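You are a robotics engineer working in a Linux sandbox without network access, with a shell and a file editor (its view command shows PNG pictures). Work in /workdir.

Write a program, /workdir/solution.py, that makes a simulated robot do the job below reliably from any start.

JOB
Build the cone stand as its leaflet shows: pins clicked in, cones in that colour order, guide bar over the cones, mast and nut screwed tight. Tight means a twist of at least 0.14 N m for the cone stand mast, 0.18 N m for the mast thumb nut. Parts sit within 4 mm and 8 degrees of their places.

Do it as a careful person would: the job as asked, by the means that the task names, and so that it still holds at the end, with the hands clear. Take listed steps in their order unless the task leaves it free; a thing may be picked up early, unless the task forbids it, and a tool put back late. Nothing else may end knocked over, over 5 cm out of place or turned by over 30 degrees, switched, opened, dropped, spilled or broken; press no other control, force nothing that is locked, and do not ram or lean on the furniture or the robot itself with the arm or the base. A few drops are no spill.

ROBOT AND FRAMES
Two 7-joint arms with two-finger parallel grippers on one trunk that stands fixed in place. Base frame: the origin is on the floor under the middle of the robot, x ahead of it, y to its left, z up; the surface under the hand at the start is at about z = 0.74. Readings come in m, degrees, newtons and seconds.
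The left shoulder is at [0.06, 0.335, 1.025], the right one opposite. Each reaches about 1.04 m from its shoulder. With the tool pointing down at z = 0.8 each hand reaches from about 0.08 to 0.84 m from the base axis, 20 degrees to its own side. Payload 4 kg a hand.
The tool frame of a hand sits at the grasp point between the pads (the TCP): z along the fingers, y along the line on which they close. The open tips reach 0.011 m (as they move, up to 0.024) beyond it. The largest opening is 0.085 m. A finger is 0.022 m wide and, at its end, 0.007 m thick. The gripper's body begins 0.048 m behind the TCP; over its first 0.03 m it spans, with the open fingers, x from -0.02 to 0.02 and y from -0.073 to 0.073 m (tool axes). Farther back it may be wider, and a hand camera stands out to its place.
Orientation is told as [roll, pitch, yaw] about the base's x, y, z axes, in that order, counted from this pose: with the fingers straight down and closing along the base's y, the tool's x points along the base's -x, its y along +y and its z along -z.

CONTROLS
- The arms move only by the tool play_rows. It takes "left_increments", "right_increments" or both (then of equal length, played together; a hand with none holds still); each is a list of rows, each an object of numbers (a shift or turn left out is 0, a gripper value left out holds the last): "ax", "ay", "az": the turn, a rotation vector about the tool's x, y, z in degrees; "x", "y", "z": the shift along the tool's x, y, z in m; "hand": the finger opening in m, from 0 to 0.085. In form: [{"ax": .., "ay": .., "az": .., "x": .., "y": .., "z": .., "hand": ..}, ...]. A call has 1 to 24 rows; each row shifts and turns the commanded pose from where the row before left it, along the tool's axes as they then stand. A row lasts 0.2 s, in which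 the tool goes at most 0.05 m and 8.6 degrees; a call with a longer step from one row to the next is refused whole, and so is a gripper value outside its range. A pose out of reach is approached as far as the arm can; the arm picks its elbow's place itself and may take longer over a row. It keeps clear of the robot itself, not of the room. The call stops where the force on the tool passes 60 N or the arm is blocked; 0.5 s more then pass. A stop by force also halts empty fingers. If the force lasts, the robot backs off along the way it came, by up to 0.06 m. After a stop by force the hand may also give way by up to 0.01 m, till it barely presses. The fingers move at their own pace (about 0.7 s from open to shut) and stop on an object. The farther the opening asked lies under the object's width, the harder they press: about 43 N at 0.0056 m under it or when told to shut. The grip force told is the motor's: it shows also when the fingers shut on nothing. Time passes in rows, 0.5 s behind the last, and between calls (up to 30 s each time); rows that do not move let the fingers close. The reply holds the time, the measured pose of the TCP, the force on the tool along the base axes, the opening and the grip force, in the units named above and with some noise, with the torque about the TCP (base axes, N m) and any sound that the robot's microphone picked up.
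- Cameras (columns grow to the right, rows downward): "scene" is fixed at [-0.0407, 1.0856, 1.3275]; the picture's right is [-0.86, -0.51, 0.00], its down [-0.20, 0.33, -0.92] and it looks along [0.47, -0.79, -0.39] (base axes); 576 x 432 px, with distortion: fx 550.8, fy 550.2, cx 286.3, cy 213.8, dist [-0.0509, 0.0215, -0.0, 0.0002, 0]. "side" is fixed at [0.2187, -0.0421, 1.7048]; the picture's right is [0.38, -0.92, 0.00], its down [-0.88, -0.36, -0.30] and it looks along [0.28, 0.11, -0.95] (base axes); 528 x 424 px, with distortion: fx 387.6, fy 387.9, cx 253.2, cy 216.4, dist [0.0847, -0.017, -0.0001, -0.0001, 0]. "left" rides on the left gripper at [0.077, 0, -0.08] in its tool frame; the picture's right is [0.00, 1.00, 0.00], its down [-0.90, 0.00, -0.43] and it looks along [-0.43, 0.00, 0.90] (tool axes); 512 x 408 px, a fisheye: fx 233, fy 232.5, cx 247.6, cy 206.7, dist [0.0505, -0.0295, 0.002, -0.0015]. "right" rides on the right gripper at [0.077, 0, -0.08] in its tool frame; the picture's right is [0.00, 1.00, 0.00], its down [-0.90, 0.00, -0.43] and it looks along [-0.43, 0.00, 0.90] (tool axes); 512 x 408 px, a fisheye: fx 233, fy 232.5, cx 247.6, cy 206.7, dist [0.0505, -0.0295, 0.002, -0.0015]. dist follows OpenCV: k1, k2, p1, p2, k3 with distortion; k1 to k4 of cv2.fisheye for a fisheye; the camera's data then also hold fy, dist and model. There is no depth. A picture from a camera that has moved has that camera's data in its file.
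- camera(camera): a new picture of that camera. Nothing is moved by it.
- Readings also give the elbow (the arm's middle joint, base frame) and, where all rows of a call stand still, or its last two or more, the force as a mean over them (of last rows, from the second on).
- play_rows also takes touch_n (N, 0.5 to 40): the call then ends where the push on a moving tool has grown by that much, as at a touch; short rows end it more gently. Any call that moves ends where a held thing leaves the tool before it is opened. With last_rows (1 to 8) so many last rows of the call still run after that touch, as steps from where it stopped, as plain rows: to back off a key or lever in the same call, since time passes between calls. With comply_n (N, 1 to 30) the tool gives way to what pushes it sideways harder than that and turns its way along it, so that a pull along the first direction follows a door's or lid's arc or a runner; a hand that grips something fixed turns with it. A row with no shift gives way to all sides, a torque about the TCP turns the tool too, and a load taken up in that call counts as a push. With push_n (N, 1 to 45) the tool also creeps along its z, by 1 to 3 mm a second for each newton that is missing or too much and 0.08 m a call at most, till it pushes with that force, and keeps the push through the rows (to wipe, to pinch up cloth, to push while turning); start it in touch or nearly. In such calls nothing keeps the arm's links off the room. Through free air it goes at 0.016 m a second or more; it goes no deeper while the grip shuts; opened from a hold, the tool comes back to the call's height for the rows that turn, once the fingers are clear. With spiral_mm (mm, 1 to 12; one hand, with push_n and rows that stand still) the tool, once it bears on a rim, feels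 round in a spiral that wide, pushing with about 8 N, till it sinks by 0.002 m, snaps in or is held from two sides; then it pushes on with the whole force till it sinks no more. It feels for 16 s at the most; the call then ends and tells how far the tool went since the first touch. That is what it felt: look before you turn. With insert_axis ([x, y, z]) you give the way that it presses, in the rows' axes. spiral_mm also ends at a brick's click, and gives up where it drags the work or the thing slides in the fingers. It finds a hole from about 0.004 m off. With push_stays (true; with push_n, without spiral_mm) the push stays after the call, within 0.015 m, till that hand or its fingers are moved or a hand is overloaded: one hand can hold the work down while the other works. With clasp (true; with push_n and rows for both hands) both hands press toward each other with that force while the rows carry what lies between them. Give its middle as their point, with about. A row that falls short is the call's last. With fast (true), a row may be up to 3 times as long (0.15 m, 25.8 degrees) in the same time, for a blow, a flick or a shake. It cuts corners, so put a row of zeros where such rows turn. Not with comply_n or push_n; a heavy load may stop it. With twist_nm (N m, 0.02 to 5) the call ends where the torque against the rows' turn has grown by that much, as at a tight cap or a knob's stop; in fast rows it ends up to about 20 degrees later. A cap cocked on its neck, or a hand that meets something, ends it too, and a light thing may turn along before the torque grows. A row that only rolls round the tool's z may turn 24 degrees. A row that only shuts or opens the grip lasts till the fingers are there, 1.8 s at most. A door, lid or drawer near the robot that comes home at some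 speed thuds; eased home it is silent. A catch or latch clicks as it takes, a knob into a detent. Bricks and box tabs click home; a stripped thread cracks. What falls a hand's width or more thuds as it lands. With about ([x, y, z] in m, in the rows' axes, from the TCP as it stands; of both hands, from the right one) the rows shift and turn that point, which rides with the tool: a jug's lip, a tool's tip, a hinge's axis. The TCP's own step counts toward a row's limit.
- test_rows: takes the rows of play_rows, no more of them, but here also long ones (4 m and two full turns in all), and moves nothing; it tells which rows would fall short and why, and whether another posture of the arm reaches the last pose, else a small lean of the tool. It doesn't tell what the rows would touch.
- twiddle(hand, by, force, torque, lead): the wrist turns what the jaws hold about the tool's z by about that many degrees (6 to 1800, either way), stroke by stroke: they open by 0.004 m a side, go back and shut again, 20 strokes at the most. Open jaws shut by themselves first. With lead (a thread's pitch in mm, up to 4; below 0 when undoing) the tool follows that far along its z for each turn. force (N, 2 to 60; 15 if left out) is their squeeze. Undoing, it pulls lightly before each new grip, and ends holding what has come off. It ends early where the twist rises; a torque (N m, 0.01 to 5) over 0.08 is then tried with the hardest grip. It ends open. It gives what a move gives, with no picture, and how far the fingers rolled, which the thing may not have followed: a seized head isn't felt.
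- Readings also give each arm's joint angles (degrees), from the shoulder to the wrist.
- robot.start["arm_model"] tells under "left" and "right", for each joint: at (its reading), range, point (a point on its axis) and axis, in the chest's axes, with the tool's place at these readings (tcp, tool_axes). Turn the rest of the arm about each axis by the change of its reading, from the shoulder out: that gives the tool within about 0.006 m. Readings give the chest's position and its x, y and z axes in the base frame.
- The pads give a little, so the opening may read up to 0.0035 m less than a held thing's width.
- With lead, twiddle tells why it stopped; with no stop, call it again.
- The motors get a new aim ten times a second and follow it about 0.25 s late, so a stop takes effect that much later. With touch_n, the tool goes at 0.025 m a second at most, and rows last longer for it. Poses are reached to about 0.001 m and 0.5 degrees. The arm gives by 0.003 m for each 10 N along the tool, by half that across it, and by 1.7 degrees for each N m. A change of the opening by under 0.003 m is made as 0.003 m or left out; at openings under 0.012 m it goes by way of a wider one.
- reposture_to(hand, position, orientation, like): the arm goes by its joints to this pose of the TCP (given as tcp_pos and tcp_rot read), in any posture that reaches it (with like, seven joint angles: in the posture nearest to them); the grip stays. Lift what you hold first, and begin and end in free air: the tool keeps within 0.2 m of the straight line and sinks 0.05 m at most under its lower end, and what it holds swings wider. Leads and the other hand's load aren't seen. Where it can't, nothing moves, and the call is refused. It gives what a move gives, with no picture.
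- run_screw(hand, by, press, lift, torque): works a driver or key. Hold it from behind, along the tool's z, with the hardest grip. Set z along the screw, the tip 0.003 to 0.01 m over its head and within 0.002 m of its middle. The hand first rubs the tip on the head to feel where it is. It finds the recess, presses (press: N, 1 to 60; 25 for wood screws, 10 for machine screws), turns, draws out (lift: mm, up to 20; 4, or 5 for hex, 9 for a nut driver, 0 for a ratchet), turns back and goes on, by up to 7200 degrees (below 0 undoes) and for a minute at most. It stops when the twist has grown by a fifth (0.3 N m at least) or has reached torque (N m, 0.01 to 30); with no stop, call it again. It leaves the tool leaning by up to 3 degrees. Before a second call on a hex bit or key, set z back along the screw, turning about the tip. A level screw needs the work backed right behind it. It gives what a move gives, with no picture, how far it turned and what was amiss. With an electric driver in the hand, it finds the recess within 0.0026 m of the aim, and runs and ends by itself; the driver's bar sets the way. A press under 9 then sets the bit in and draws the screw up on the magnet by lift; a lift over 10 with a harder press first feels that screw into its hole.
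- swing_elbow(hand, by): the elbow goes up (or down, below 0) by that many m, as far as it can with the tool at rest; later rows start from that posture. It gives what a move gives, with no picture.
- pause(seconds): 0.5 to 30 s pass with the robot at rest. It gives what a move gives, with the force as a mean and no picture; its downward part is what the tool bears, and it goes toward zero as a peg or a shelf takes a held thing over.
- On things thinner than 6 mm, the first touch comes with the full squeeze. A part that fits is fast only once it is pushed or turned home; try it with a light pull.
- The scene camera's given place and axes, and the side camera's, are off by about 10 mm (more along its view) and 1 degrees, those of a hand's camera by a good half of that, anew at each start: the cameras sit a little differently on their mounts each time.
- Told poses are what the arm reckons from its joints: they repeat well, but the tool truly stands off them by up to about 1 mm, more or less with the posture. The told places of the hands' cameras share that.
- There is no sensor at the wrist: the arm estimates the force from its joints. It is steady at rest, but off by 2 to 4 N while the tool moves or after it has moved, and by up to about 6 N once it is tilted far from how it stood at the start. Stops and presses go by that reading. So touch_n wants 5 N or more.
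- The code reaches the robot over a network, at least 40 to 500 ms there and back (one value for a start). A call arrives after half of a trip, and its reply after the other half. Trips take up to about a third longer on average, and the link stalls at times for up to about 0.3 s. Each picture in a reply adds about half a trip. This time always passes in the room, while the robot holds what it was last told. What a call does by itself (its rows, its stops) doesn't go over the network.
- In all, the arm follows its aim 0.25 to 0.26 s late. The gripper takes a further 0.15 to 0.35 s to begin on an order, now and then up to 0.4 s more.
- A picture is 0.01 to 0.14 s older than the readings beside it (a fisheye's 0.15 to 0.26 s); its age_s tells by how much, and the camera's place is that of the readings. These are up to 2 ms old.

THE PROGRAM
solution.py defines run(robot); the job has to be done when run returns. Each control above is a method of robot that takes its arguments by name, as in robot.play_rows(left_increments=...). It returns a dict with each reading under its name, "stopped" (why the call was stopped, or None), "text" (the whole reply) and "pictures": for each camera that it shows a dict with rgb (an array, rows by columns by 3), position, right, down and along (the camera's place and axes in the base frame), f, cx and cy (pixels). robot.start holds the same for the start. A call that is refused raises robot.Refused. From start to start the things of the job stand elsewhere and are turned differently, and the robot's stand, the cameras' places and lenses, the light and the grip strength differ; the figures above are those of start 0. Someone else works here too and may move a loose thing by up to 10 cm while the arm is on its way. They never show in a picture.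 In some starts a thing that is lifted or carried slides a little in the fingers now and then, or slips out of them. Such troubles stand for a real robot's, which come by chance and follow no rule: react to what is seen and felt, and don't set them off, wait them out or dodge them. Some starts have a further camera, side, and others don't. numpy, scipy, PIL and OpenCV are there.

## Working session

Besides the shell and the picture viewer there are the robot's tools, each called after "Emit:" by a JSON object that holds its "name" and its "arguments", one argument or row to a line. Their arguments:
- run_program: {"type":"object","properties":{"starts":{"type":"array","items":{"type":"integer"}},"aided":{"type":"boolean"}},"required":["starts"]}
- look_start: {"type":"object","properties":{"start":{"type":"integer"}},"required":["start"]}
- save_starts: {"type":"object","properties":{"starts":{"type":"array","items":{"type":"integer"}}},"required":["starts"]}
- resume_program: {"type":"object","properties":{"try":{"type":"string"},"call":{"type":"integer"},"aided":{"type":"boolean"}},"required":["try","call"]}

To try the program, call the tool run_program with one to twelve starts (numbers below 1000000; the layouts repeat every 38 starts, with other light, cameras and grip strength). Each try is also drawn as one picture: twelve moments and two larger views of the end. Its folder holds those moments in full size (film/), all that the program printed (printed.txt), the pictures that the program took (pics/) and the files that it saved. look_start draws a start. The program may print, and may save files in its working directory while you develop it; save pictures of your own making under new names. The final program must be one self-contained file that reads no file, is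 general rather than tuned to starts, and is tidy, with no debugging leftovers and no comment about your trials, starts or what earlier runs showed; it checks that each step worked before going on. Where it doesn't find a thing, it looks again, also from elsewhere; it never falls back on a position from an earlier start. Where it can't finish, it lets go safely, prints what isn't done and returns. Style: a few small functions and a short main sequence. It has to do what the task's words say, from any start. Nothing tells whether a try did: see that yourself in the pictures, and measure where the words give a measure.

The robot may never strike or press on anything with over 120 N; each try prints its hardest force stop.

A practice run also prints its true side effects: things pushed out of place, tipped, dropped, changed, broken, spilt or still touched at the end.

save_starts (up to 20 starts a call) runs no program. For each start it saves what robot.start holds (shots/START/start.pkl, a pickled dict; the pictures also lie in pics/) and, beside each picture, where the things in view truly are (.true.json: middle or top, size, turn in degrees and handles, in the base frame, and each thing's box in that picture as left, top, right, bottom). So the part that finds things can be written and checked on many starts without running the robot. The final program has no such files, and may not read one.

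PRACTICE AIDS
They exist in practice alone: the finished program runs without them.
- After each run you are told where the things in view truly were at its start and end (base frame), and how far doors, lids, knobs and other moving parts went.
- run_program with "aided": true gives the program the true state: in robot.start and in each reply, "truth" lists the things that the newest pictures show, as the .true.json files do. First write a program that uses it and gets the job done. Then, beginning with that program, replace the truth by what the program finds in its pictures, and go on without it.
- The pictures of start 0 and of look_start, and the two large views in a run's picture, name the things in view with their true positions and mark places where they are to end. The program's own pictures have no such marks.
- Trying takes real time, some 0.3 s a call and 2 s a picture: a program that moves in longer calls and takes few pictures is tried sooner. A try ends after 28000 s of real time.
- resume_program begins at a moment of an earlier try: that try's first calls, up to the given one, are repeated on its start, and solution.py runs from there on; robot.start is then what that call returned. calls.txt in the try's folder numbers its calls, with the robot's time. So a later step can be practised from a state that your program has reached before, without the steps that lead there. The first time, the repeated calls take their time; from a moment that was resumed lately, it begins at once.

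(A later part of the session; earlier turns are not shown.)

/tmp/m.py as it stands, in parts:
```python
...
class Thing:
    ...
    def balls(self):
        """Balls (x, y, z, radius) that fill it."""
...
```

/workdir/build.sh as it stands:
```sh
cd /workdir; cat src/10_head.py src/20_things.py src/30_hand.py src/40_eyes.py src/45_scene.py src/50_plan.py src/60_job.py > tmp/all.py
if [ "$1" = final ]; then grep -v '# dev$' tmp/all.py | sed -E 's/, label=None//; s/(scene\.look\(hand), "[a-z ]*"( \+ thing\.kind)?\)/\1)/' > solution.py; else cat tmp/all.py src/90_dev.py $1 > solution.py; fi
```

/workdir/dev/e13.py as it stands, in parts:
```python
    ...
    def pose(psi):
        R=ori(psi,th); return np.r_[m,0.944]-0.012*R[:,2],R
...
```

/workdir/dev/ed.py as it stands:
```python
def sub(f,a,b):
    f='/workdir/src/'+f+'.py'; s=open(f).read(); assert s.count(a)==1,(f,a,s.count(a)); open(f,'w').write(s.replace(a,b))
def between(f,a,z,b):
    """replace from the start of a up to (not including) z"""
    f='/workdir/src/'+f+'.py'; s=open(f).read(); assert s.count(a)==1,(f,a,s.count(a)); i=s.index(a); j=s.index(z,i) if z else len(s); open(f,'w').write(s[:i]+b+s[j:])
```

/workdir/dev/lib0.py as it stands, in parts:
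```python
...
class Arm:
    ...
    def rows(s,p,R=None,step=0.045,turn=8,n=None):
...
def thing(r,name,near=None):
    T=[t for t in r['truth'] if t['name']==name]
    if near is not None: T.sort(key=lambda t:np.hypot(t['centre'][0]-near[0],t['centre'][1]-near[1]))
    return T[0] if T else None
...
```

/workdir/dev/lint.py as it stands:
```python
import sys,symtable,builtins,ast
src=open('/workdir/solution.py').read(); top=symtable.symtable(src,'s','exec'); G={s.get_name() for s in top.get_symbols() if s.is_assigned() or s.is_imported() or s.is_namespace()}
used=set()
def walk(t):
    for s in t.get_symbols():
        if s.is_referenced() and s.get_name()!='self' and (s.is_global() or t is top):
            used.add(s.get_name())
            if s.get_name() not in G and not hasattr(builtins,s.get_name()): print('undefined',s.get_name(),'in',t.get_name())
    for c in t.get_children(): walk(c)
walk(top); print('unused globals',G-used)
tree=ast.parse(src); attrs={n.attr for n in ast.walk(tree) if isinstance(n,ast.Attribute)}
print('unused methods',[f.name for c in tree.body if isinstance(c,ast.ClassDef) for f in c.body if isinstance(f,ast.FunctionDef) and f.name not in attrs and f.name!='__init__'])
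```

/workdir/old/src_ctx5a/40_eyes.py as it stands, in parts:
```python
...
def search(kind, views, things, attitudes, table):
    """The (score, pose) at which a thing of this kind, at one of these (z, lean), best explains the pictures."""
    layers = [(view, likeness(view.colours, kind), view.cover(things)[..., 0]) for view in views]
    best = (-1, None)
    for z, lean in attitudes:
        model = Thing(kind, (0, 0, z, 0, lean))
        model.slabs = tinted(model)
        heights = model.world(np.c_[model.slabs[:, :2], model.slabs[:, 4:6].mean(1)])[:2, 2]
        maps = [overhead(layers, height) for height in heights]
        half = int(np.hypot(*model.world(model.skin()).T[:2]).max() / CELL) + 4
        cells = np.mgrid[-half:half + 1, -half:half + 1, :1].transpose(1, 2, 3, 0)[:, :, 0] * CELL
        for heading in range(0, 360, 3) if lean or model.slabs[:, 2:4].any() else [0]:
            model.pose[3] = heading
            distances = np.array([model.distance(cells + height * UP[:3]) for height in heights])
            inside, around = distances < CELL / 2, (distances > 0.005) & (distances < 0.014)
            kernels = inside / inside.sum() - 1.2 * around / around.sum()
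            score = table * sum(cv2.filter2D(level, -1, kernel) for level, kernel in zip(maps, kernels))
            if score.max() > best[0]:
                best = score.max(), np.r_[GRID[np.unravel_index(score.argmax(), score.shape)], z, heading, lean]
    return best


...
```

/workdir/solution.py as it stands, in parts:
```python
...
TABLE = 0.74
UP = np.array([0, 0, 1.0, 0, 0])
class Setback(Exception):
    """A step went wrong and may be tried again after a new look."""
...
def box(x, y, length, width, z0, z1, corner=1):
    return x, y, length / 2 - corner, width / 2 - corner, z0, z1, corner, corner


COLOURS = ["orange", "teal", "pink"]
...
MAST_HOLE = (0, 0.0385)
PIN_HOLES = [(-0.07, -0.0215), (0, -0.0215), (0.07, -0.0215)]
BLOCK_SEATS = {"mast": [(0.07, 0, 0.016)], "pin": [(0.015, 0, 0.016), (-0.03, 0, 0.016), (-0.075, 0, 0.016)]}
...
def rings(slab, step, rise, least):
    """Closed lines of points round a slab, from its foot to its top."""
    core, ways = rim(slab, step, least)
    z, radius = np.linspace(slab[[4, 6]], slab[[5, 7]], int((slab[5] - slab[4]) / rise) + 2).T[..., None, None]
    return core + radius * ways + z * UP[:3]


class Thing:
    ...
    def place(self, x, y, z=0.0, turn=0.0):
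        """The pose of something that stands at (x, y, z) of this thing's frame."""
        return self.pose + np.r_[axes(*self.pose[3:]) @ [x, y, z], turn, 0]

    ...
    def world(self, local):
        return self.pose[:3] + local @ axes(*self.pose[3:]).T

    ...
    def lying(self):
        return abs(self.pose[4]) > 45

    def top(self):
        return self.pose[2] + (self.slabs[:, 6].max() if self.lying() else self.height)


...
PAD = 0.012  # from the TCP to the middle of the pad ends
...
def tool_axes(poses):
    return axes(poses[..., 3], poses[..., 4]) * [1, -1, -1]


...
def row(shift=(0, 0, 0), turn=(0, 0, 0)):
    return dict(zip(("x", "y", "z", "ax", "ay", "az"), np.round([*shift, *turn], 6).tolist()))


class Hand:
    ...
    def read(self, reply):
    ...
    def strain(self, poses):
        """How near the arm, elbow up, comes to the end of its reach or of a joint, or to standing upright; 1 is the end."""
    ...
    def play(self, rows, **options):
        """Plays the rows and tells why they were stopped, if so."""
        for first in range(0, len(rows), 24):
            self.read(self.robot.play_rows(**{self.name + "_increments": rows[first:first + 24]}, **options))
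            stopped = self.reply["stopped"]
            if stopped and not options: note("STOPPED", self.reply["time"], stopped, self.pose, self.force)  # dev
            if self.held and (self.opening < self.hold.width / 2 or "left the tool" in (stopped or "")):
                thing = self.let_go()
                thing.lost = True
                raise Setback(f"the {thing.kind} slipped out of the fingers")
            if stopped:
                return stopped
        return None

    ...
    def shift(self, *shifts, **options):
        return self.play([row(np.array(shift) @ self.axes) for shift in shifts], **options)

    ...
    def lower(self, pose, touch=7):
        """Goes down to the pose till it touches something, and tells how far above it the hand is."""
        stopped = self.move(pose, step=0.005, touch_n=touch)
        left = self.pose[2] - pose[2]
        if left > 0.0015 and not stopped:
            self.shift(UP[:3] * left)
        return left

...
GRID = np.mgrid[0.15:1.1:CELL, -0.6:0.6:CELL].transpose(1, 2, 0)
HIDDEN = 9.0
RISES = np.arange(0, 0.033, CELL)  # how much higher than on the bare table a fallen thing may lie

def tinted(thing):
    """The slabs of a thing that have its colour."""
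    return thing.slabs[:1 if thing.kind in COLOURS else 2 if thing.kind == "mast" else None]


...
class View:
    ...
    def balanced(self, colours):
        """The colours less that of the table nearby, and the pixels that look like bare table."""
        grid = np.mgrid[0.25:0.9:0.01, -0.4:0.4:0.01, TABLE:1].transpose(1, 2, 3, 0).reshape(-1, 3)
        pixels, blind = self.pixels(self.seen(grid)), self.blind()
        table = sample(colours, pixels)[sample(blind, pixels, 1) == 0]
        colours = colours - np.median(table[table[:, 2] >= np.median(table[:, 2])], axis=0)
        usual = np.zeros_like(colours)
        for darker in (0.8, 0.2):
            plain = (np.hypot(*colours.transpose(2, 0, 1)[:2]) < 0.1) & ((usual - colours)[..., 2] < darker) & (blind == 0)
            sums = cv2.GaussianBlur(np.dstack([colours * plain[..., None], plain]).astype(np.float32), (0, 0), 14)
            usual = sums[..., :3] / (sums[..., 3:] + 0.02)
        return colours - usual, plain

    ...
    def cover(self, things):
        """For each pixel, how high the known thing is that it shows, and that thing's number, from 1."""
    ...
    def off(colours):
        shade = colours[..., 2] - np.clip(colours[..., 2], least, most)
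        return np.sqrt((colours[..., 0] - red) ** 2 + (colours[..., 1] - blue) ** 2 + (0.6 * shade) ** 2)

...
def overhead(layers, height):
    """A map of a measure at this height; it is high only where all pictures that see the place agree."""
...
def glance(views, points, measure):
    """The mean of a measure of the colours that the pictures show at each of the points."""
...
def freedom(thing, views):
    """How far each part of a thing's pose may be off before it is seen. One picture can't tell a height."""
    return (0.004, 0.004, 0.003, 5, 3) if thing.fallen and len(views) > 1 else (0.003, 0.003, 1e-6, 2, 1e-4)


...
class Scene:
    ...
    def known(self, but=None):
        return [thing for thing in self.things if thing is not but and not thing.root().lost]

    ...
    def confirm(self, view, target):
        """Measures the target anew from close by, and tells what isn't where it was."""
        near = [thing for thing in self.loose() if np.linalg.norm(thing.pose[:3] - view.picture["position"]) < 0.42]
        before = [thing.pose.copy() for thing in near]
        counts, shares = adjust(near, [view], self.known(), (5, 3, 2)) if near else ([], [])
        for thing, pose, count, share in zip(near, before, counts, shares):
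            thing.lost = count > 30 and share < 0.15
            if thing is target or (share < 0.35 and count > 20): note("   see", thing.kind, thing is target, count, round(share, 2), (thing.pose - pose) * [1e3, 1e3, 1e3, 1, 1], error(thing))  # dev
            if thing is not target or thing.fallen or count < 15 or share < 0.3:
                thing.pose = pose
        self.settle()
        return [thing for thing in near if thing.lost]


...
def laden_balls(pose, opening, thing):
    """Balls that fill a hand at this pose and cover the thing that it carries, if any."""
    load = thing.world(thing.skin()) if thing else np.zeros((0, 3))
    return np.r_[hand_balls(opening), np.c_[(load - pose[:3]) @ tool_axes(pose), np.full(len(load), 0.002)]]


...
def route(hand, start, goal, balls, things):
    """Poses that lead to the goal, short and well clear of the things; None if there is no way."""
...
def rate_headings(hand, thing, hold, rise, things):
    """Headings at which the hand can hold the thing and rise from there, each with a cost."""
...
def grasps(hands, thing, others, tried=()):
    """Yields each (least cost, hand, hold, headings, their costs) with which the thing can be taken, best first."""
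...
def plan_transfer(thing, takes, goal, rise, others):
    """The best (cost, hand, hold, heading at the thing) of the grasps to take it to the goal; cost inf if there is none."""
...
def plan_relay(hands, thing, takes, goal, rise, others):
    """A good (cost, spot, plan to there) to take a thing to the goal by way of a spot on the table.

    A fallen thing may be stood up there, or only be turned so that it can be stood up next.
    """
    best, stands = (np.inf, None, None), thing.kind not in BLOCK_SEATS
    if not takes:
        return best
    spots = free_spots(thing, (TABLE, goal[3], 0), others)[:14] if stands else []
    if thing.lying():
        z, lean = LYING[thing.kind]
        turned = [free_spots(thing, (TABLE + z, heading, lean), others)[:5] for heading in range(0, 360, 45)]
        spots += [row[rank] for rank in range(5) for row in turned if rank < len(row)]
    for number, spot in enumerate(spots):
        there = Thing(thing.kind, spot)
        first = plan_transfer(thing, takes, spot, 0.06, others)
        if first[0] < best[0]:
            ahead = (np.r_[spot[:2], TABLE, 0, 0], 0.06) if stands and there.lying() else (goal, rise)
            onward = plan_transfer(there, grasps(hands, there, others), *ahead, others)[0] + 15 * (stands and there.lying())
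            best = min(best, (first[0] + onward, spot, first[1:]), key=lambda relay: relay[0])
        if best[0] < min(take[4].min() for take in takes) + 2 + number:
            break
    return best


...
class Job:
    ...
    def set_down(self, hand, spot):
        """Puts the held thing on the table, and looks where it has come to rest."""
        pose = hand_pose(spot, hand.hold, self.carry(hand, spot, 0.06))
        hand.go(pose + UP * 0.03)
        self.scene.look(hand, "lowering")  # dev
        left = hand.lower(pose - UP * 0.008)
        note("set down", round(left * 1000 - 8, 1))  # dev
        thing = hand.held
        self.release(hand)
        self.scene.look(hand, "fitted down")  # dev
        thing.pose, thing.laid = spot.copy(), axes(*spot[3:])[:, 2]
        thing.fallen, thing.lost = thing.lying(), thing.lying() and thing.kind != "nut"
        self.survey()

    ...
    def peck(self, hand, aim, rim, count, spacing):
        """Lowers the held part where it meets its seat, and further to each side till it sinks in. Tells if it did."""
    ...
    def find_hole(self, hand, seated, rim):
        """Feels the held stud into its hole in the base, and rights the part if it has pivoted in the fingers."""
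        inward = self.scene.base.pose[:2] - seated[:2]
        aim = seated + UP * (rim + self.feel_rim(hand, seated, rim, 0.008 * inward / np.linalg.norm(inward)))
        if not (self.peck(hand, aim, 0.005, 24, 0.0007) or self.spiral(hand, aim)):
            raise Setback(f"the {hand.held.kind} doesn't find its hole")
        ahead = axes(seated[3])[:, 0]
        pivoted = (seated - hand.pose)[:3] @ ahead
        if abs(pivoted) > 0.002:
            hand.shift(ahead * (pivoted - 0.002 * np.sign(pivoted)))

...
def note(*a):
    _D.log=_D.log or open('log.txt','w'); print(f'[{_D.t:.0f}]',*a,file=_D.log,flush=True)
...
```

```bash
cd /workdir && cat > dev/e10.py <<'EOF'
from ed import *
sub('45_scene','''            if thing is not target or thing.fallen or count < 15 or share < 0.3:
                thing.pose = pose
''','''            shift, seen = thing.pose - pose, thing is target and not thing.fallen and count >= 15 and share >= 0.3
            thing.pose = pose + seen * shift * np.clip(np.linalg.norm(shift[:2]) / 0.006, 0.3, 1)
''')
sub('45_scene','"""Measures the target anew from close by, and tells what isn\'t where it was."""','"""Measures the target anew, trusting one picture little for small shifts, and tells what isn\'t where it was."""')
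sub('60_job','self.peck(hand, aim, 0.005, 24, 0.0007)','self.peck(hand, aim, 0.005, 36, 0.0007)')
sub('60_job','''        left = hand.lower(pose - UP * 0.008)
        note("set down", round(left * 1000 - 8, 1))  # dev
''','''        hand.lower(pose - UP * 0.008)
        note("set down", round((hand.pose[2] - pose[2]) * 1000, 1))  # dev
''')
sub('30_hand','''            self.read(self.robot.play_rows(**{self.name + "_increments": rows[first:first + 24]}, **options))
''','''            try:
                self.read(self.robot.play_rows(**{self.name + "_increments": rows[first:first + 24]}, **options))
            except self.robot.Refused as refusal:
                raise Setback(f"a move of the {self.name} hand was refused: {refusal}") from refusal
''')
EOF
./py e10.py; sh build.sh final; ./py lint.py; wc solution.py; grep -n -E 'note\(|record\(|label|truth|error\(|# dev|scene\.look\(' solution.py; awk 'length>125{print FILENAME": "FNR": "length}' solution.py; python3 -m pyflakes solution.py 2>&1 | head; grep -n -B1 -A3 '^# -----' solution.py | grep -c ''; tail -c 200 solution.py | cat -A | tail -3
```

```text
unused globals {'run'}
unused methods []
 1339  8947 71049 solution.py
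978:                        views.append(self.scene.look(hand))
1003:                        views.append(self.scene.look(hand))
1013:        gone = self.scene.confirm(self.scene.look(hand), thing.root())
solution.py: 458: 129
solution.py: 485: 128
solution.py: 487: 136
solution.py: 553: 128
solution.py: 580: 128
solution.py: 649: 126
solution.py: 656: 126
solution.py: 848: 141
solution.py: 1188: 127
python3.13: No module named pyflakes
29
        except Setback as setback:$
            print(f"Stopped because {setback}. Not done:", ", ".join([name, *(later[0] for later in remaining)]))$
    job.withdraw()$
```

```bash
cd /workdir && awk 'length>121{print FNR": "$0}' solution.py; grep -n -B3 -A2 '^# -----\|^class Scene' solution.py | cut -c1-90
```

```text
60:     "print": [box(222, 150, 24, 86, 0, 1), box(63, -102, 38, 123, 0, 1, corner=6), box(34, -102, 40, 123, 0, 1, corner=6)],
235:         """How near the arm, elbow up, comes to the end of its reach or of a joint, or to standing upright; 1 is the end."""
365:         red, green, blue = np.log(cv2.GaussianBlur(picture["rgb"].astype(np.float32), (0, 0), 0.6) + 6).transpose(2, 0, 1)
387:             plain = (np.hypot(*colours.transpose(2, 0, 1)[:2]) < 0.1) & ((usual - colours)[..., 2] < darker) & (blind == 0)
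454:         layers.append((view, 2 * like ** 3 if model.kind == "mast" else like, cover[..., 0] + np.float32(HIDDEN) * alike))
458:     maps = [np.max([overhead(layers, height + rise) for rise in (RISES if model.fallen else [0])], axis=0) for height in heights]
469:             best, model.pose[:4] = score.max(), np.r_[GRID[np.unravel_index(score.argmax(), score.shape)], shape.pose[2:4]]
485:     skin = np.concatenate([np.concatenate(rings(slab * [1, 1, 1, 1, 1, 1, 0.7, 0.7], 0.02, 0.01, 6)) for slab in tinted(model)])
487:     poses = np.array([model.pose + (0, 0, 0, 0, tilt) for tilt in (range(-30, 31, 3) if model.lying() or model.kind == "bar" else [0])])
553:     spread = np.concatenate([freedom(thing, views) for thing in subjects] + [[0.012] * 3 + [0.005, 0.005, 0.015]] * len(mounts))
580:             change = np.linalg.solve(weighted @ slopes + np.diag(spread ** -2.0), (start - now) / spread ** 2 - weighted @ miss)
649:         self.cone_order = max(permutations(COLOURS), key=lambda order: sum(like[colour][i] for i, colour in enumerate(order)))
655:         marks = np.array([(*hole, 0.016) for hole in (MAST_HOLE, *PIN_HOLES)] if thing is self.base else [(0.07, 0, 0.04)])
656:         light = [glance(views, thing.world(marks * [way, way, 1]), lambda colours: colours[..., 2]).mean() for way in (1, -1)]
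743:         near = (centres[..., 2] - balls[:, 3] < thing.top() + 0.06) & (abs(centres[..., :2] - thing.pose[:2]).max(-1) < span)
848:     costs = np.where(clear > (0 if thing.fallen else 0.004), (np.maximum(0.025 - clear, 0) / 0.008) ** 2 + 1.5 * strain[usable] ** 8, np.inf)
872:     """The best (cost, hand, hold, heading at the thing) of the grasps to take it to the goal; cost inf if there is none."""
891:     hull = cv2.convexHull(np.array([other.home[:2] for other in [thing, *others] if other.kind != "leaflet"], np.float32))
922:             onward = plan_transfer(there, grasps(hands, there, others), *ahead, others)[0] + 15 * (stands and there.lying())
943:         return route(hand, hand.pose, goal, laden_balls(hand.pose, hand.opening, hand.held), self.scene.known(but=hand.held))
1063:         headings, costs = rate_headings(hand, Thing(hand.held.kind, goal), hand.hold, rise, self.scene.known(but=hand.held))
1083:         """Puts the held thing on a free spot, upright if the grip allows; a mast or pin is laid as flat as the hand can."""
1157:         """Presses straight down till something snaps in or the hand has sunk so far, and eases off. Tells if it snapped."""
1188:             if thing.kind == kind and kind not in BLOCK_SEATS and np.linalg.norm((thing.pose - base.place(*seat))[:3]) < 0.008:
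1219:         """Turns the part, stroke by stroke, till it has gone so many degrees in all; if tight, till its twist stops it."""
1238:             stopped = hand.play([row(turn=-sweep / count * tool_axes(start)[2])] * count, about=[0, 0, PAD], twist_nm=0.3)
35-    return np.linspace(start, end, int(count) + 1)
36-
37-
38:# ---------------------------------------------------------------- the kit
39-
40-def disc(z0, z1, r0, r1=None):
--
159-TABLE_TOP = Thing("table", UP * TABLE)
160-
161-
162:# ---------------------------------------------------------------- the hands
163-
164-PAD = 0.012  # from the TCP to the middle of the pad ends
--
325-            self.read(self.robot.swing_elbow(hand=self.name, by=0.3))
326-
327-
328:# ---------------------------------------------------------------- seeing
329-
330-# The colour of each kind against the table, in logarithms: red over green, green over
--
586-    return counts, np.bincount(owner, agree, len(subjects)) / np.maximum(counts, 1)
587-
588-
589:class Scene:
590-    """What is known of the things on the table."""
591-
--
729-        return [thing for thing in near if thing.lost]
730-
731-
732:# ---------------------------------------------------------------- planning
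733-
734-TRAVEL = 0.87  # height of the fingertips over all loose parts
--
926-    return best
927-
928-
929:# ---------------------------------------------------------------- the steps
930-
931-SURVEY = np.array([(0.47, 0.18, 1.07, -160, 0), (0.52, 0.16, 1.07, -90, 15), (0.47, 0.
```

```bash
cd /workdir && cat > dev/e11.py <<'EOF'
from ed import *
sub('20_things','box(63, -102, 38, 123, 0, 1, corner=6), box(34,','box(63, -102, 38, 123, 0, 1, corner=6),\n              box(34,')
sub('30_hand','How near the arm, elbow up, comes to the end of its reach or of a joint, or to standing upright; 1 is the end.','How near the arm, elbow up, is to the end of its reach or of a joint, or to upright; 1 is the end.')
sub('40_eyes','''        red, green, blue = np.log(cv2.GaussianBlur(picture["rgb"].astype(np.float32), (0, 0), 0.6) + 6).transpose(2, 0, 1)
''','''        smooth = cv2.GaussianBlur(picture["rgb"].astype(np.float32), (0, 0), 0.6)
        red, green, blue = np.log(smooth + 6).transpose(2, 0, 1)
''')
sub('40_eyes','''        usual = np.zeros_like(colours)
''','''        usual, grey = np.zeros_like(colours), np.hypot(colours[..., 0], colours[..., 1]) < 0.1
''')
sub('40_eyes','(np.hypot(*colours.transpose(2, 0, 1)[:2]) < 0.1) & ((usual','grey & ((usual')
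sub('40_eyes','''        layers.append((view, 2 * like ** 3 if model.kind == "mast" else like, cover[..., 0] + np.float32(HIDDEN) * alike))
''','''        like = 2 * like ** 3 if model.kind == "mast" else like
        layers.append((view, like, cover[..., 0] + np.float32(HIDDEN) * alike))
''')
sub('40_eyes','''    maps = [np.max([overhead(layers, height + rise) for rise in (RISES if model.fallen else [0])], axis=0) for height in heights]
''','''    rises = RISES if model.fallen else [0]
    maps = [np.max([overhead(layers, height + rise) for rise in rises], axis=0) for height in heights]
''')
sub('40_eyes','''            best, model.pose[:4] = score.max(), np.r_[GRID[np.unravel_index(score.argmax(), score.shape)], shape.pose[2:4]]
''','''            best = score.max()
            model.pose[:4] = np.r_[GRID[np.unravel_index(score.argmax(), score.shape)], shape.pose[2:4]]
''')
sub('40_eyes','''    skin = np.concatenate([np.concatenate(rings(slab * [1, 1, 1, 1, 1, 1, 0.7, 0.7], 0.02, 0.01, 6)) for slab in tinted(model)])
''','''    cores = tinted(model) * [1, 1, 1, 1, 1, 1, 0.7, 0.7]
    skin = np.concatenate([np.concatenate(rings(slab, 0.02, 0.01, 6)) for slab in cores])
''')
sub('40_eyes','''    poses = np.array([model.pose + (0, 0, 0, 0, tilt) for tilt in (range(-30, 31, 3) if model.lying() or model.kind == "bar" else [0])])
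''','''    tilts = range(-30, 31, 3) if model.lying() or model.kind == "bar" else [0]
    poses = np.array([model.pose + (0, 0, 0, 0, tilt) for tilt in tilts])
''')
sub('40_eyes','''    spread = np.concatenate([freedom(thing, views) for thing in subjects] + [[0.012] * 3 + [0.005, 0.005, 0.015]] * len(mounts))
''','''    spread = np.concatenate([freedom(thing, views) for thing in subjects] + [MOUNT_FREEDOM] * len(mounts))
''')
sub('40_eyes','''RISES = np.arange(''','''MOUNT_FREEDOM = (0.012, 0.012, 0.012, 0.005, 0.005, 0.015)  # how far a camera may sit off, in radians and metres
RISES = np.arange(''')
sub('40_eyes','''            change = np.linalg.solve(weighted @ slopes + np.diag(spread ** -2.0), (start - now) / spread ** 2 - weighted @ miss)
''','''            change = np.linalg.solve(weighted @ slopes + np.diag(spread ** -2.0),
                                     (start - now) / spread ** 2 - weighted @ miss)
''')
sub('45_scene','''max(permutations(COLOURS), key=lambda order:''','''max(permutations(COLOURS),
                              key=lambda order:''')
sub('45_scene','''        marks = np.array([(*hole, 0.016) for hole in (MAST_HOLE, *PIN_HOLES)] if thing is self.base else [(0.07, 0, 0.04)])
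        light = [glance(views, thing.world(marks * [way, way, 1]), lambda colours: colours[..., 2]).mean() for way in (1, -1)]
''','''        marks = [(*hole, 0.016) for hole in (MAST_HOLE, *PIN_HOLES)] if thing is self.base else [(0.07, 0, 0.04)]
        light = [glance(views, thing.world(np.multiply(marks, [way, way, 1])), lambda colours: colours[..., 2]).mean()
                 for way in (1, -1)]
''')
sub('50_plan','''        near = (centres[..., 2] - balls[:, 3] < thing.top() + 0.06) & (abs(centres[..., :2] - thing.pose[:2]).max(-1) < span)
''','''        low = centres[..., 2] - balls[:, 3] < thing.top() + 0.06
        near = low & (abs(centres[..., :2] - thing.pose[:2]).max(-1) < span)
''')
sub('50_plan','''    costs = np.where(clear > (0 if thing.fallen else 0.004), (np.maximum(0.025 - clear, 0) / 0.008) ** 2 + 1.5 * strain[usable] ** 8, np.inf)
    return headings[usable], costs
''','''    costs = (np.maximum(0.025 - clear, 0) / 0.008) ** 2 + 1.5 * strain[usable] ** 8
    return headings[usable], np.where(clear > (0 if thing.fallen else 0.004), costs, np.inf)
''')
sub('50_plan','The best (cost, hand, hold, heading at the thing) of the grasps to take it to the goal; cost inf if there is none.','The best (cost, hand, hold, heading) of the grasps to take the thing to the goal; cost inf if there is none.')
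sub('50_plan','''    hull = cv2.convexHull(np.array([other.home[:2] for other in [thing, *others] if other.kind != "leaflet"], np.float32))
''','''    hull = cv2.convexHull(np.float32([other.home[:2] for other in [thing, *others] if other.kind != "leaflet"]))
''')
sub('50_plan','''            ahead = (np.r_[spot[:2], TABLE, 0, 0], 0.06) if stands and there.lying() else (goal, rise)
            onward = plan_transfer(there, grasps(hands, there, others), *ahead, others)[0] + 15 * (stands and there.lying())
''','''            stand_next = stands and there.lying()
            ahead = (np.r_[spot[:2], TABLE, 0, 0], 0.06) if stand_next else (goal, rise)
            onward = plan_transfer(there, grasps(hands, there, others), *ahead, others)[0] + 15 * stand_next
''')
sub('60_job','''        return route(hand, hand.pose, goal, laden_balls(hand.pose, hand.opening, hand.held), self.scene.known(but=hand.held))
''','''        balls = laden_balls(hand.pose, hand.opening, hand.held)
        return route(hand, hand.pose, goal, balls, self.scene.known(but=hand.held))
''')
sub('60_job','''        headings, costs = rate_headings(hand, Thing(hand.held.kind, goal), hand.hold, rise, self.scene.known(but=hand.held))
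''','''        others = self.scene.known(but=hand.held)
        headings, costs = rate_headings(hand, Thing(hand.held.kind, goal), hand.hold, rise, others)
''')
sub('60_job','Puts the held thing on a free spot, upright if the grip allows; a mast or pin is laid as flat as the hand can.','Puts the held thing on a free spot, upright if the grip allows; a mast or pin is laid down.')
sub('60_job','Presses straight down till something snaps in or the hand has sunk so far, and eases off. Tells if it snapped.','Presses down till something snaps in or the hand has sunk so far, and eases off. Tells if it snapped.')
sub('60_job','''            if thing.kind == kind and kind not in BLOCK_SEATS and np.linalg.norm((thing.pose - base.place(*seat))[:3]) < 0.008:
''','''            fell_into_place = np.linalg.norm((thing.pose - base.place(*seat))[:3]) < 0.008
            if thing.kind == kind and kind not in BLOCK_SEATS and fell_into_place:
''')
sub('60_job','Turns the part, stroke by stroke, till it has gone so many degrees in all; if tight, till its twist stops it.','Turns the part in strokes till it has gone so many degrees in all; if tight, till its twist stops it.')
sub('60_job','''            stopped = hand.play([row(turn=-sweep / count * tool_axes(start)[2])] * count, about=[0, 0, PAD], twist_nm=0.3)
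''','''            stroke = [row(turn=-sweep / count * tool_axes(start)[2])] * count
            stopped = hand.play(stroke, about=[0, 0, PAD], twist_nm=0.3)
''')
sub('45_scene','class Scene:','# ---------------------------------------------------------------- keeping track\n\nclass Scene:')
EOF
./py e11.py; sh build.sh final; ./py lint.py; awk 'length>121{print FNR": "$0}' solution.py; sh build.sh
```

```text
unused globals {'run'}
unused methods []
```

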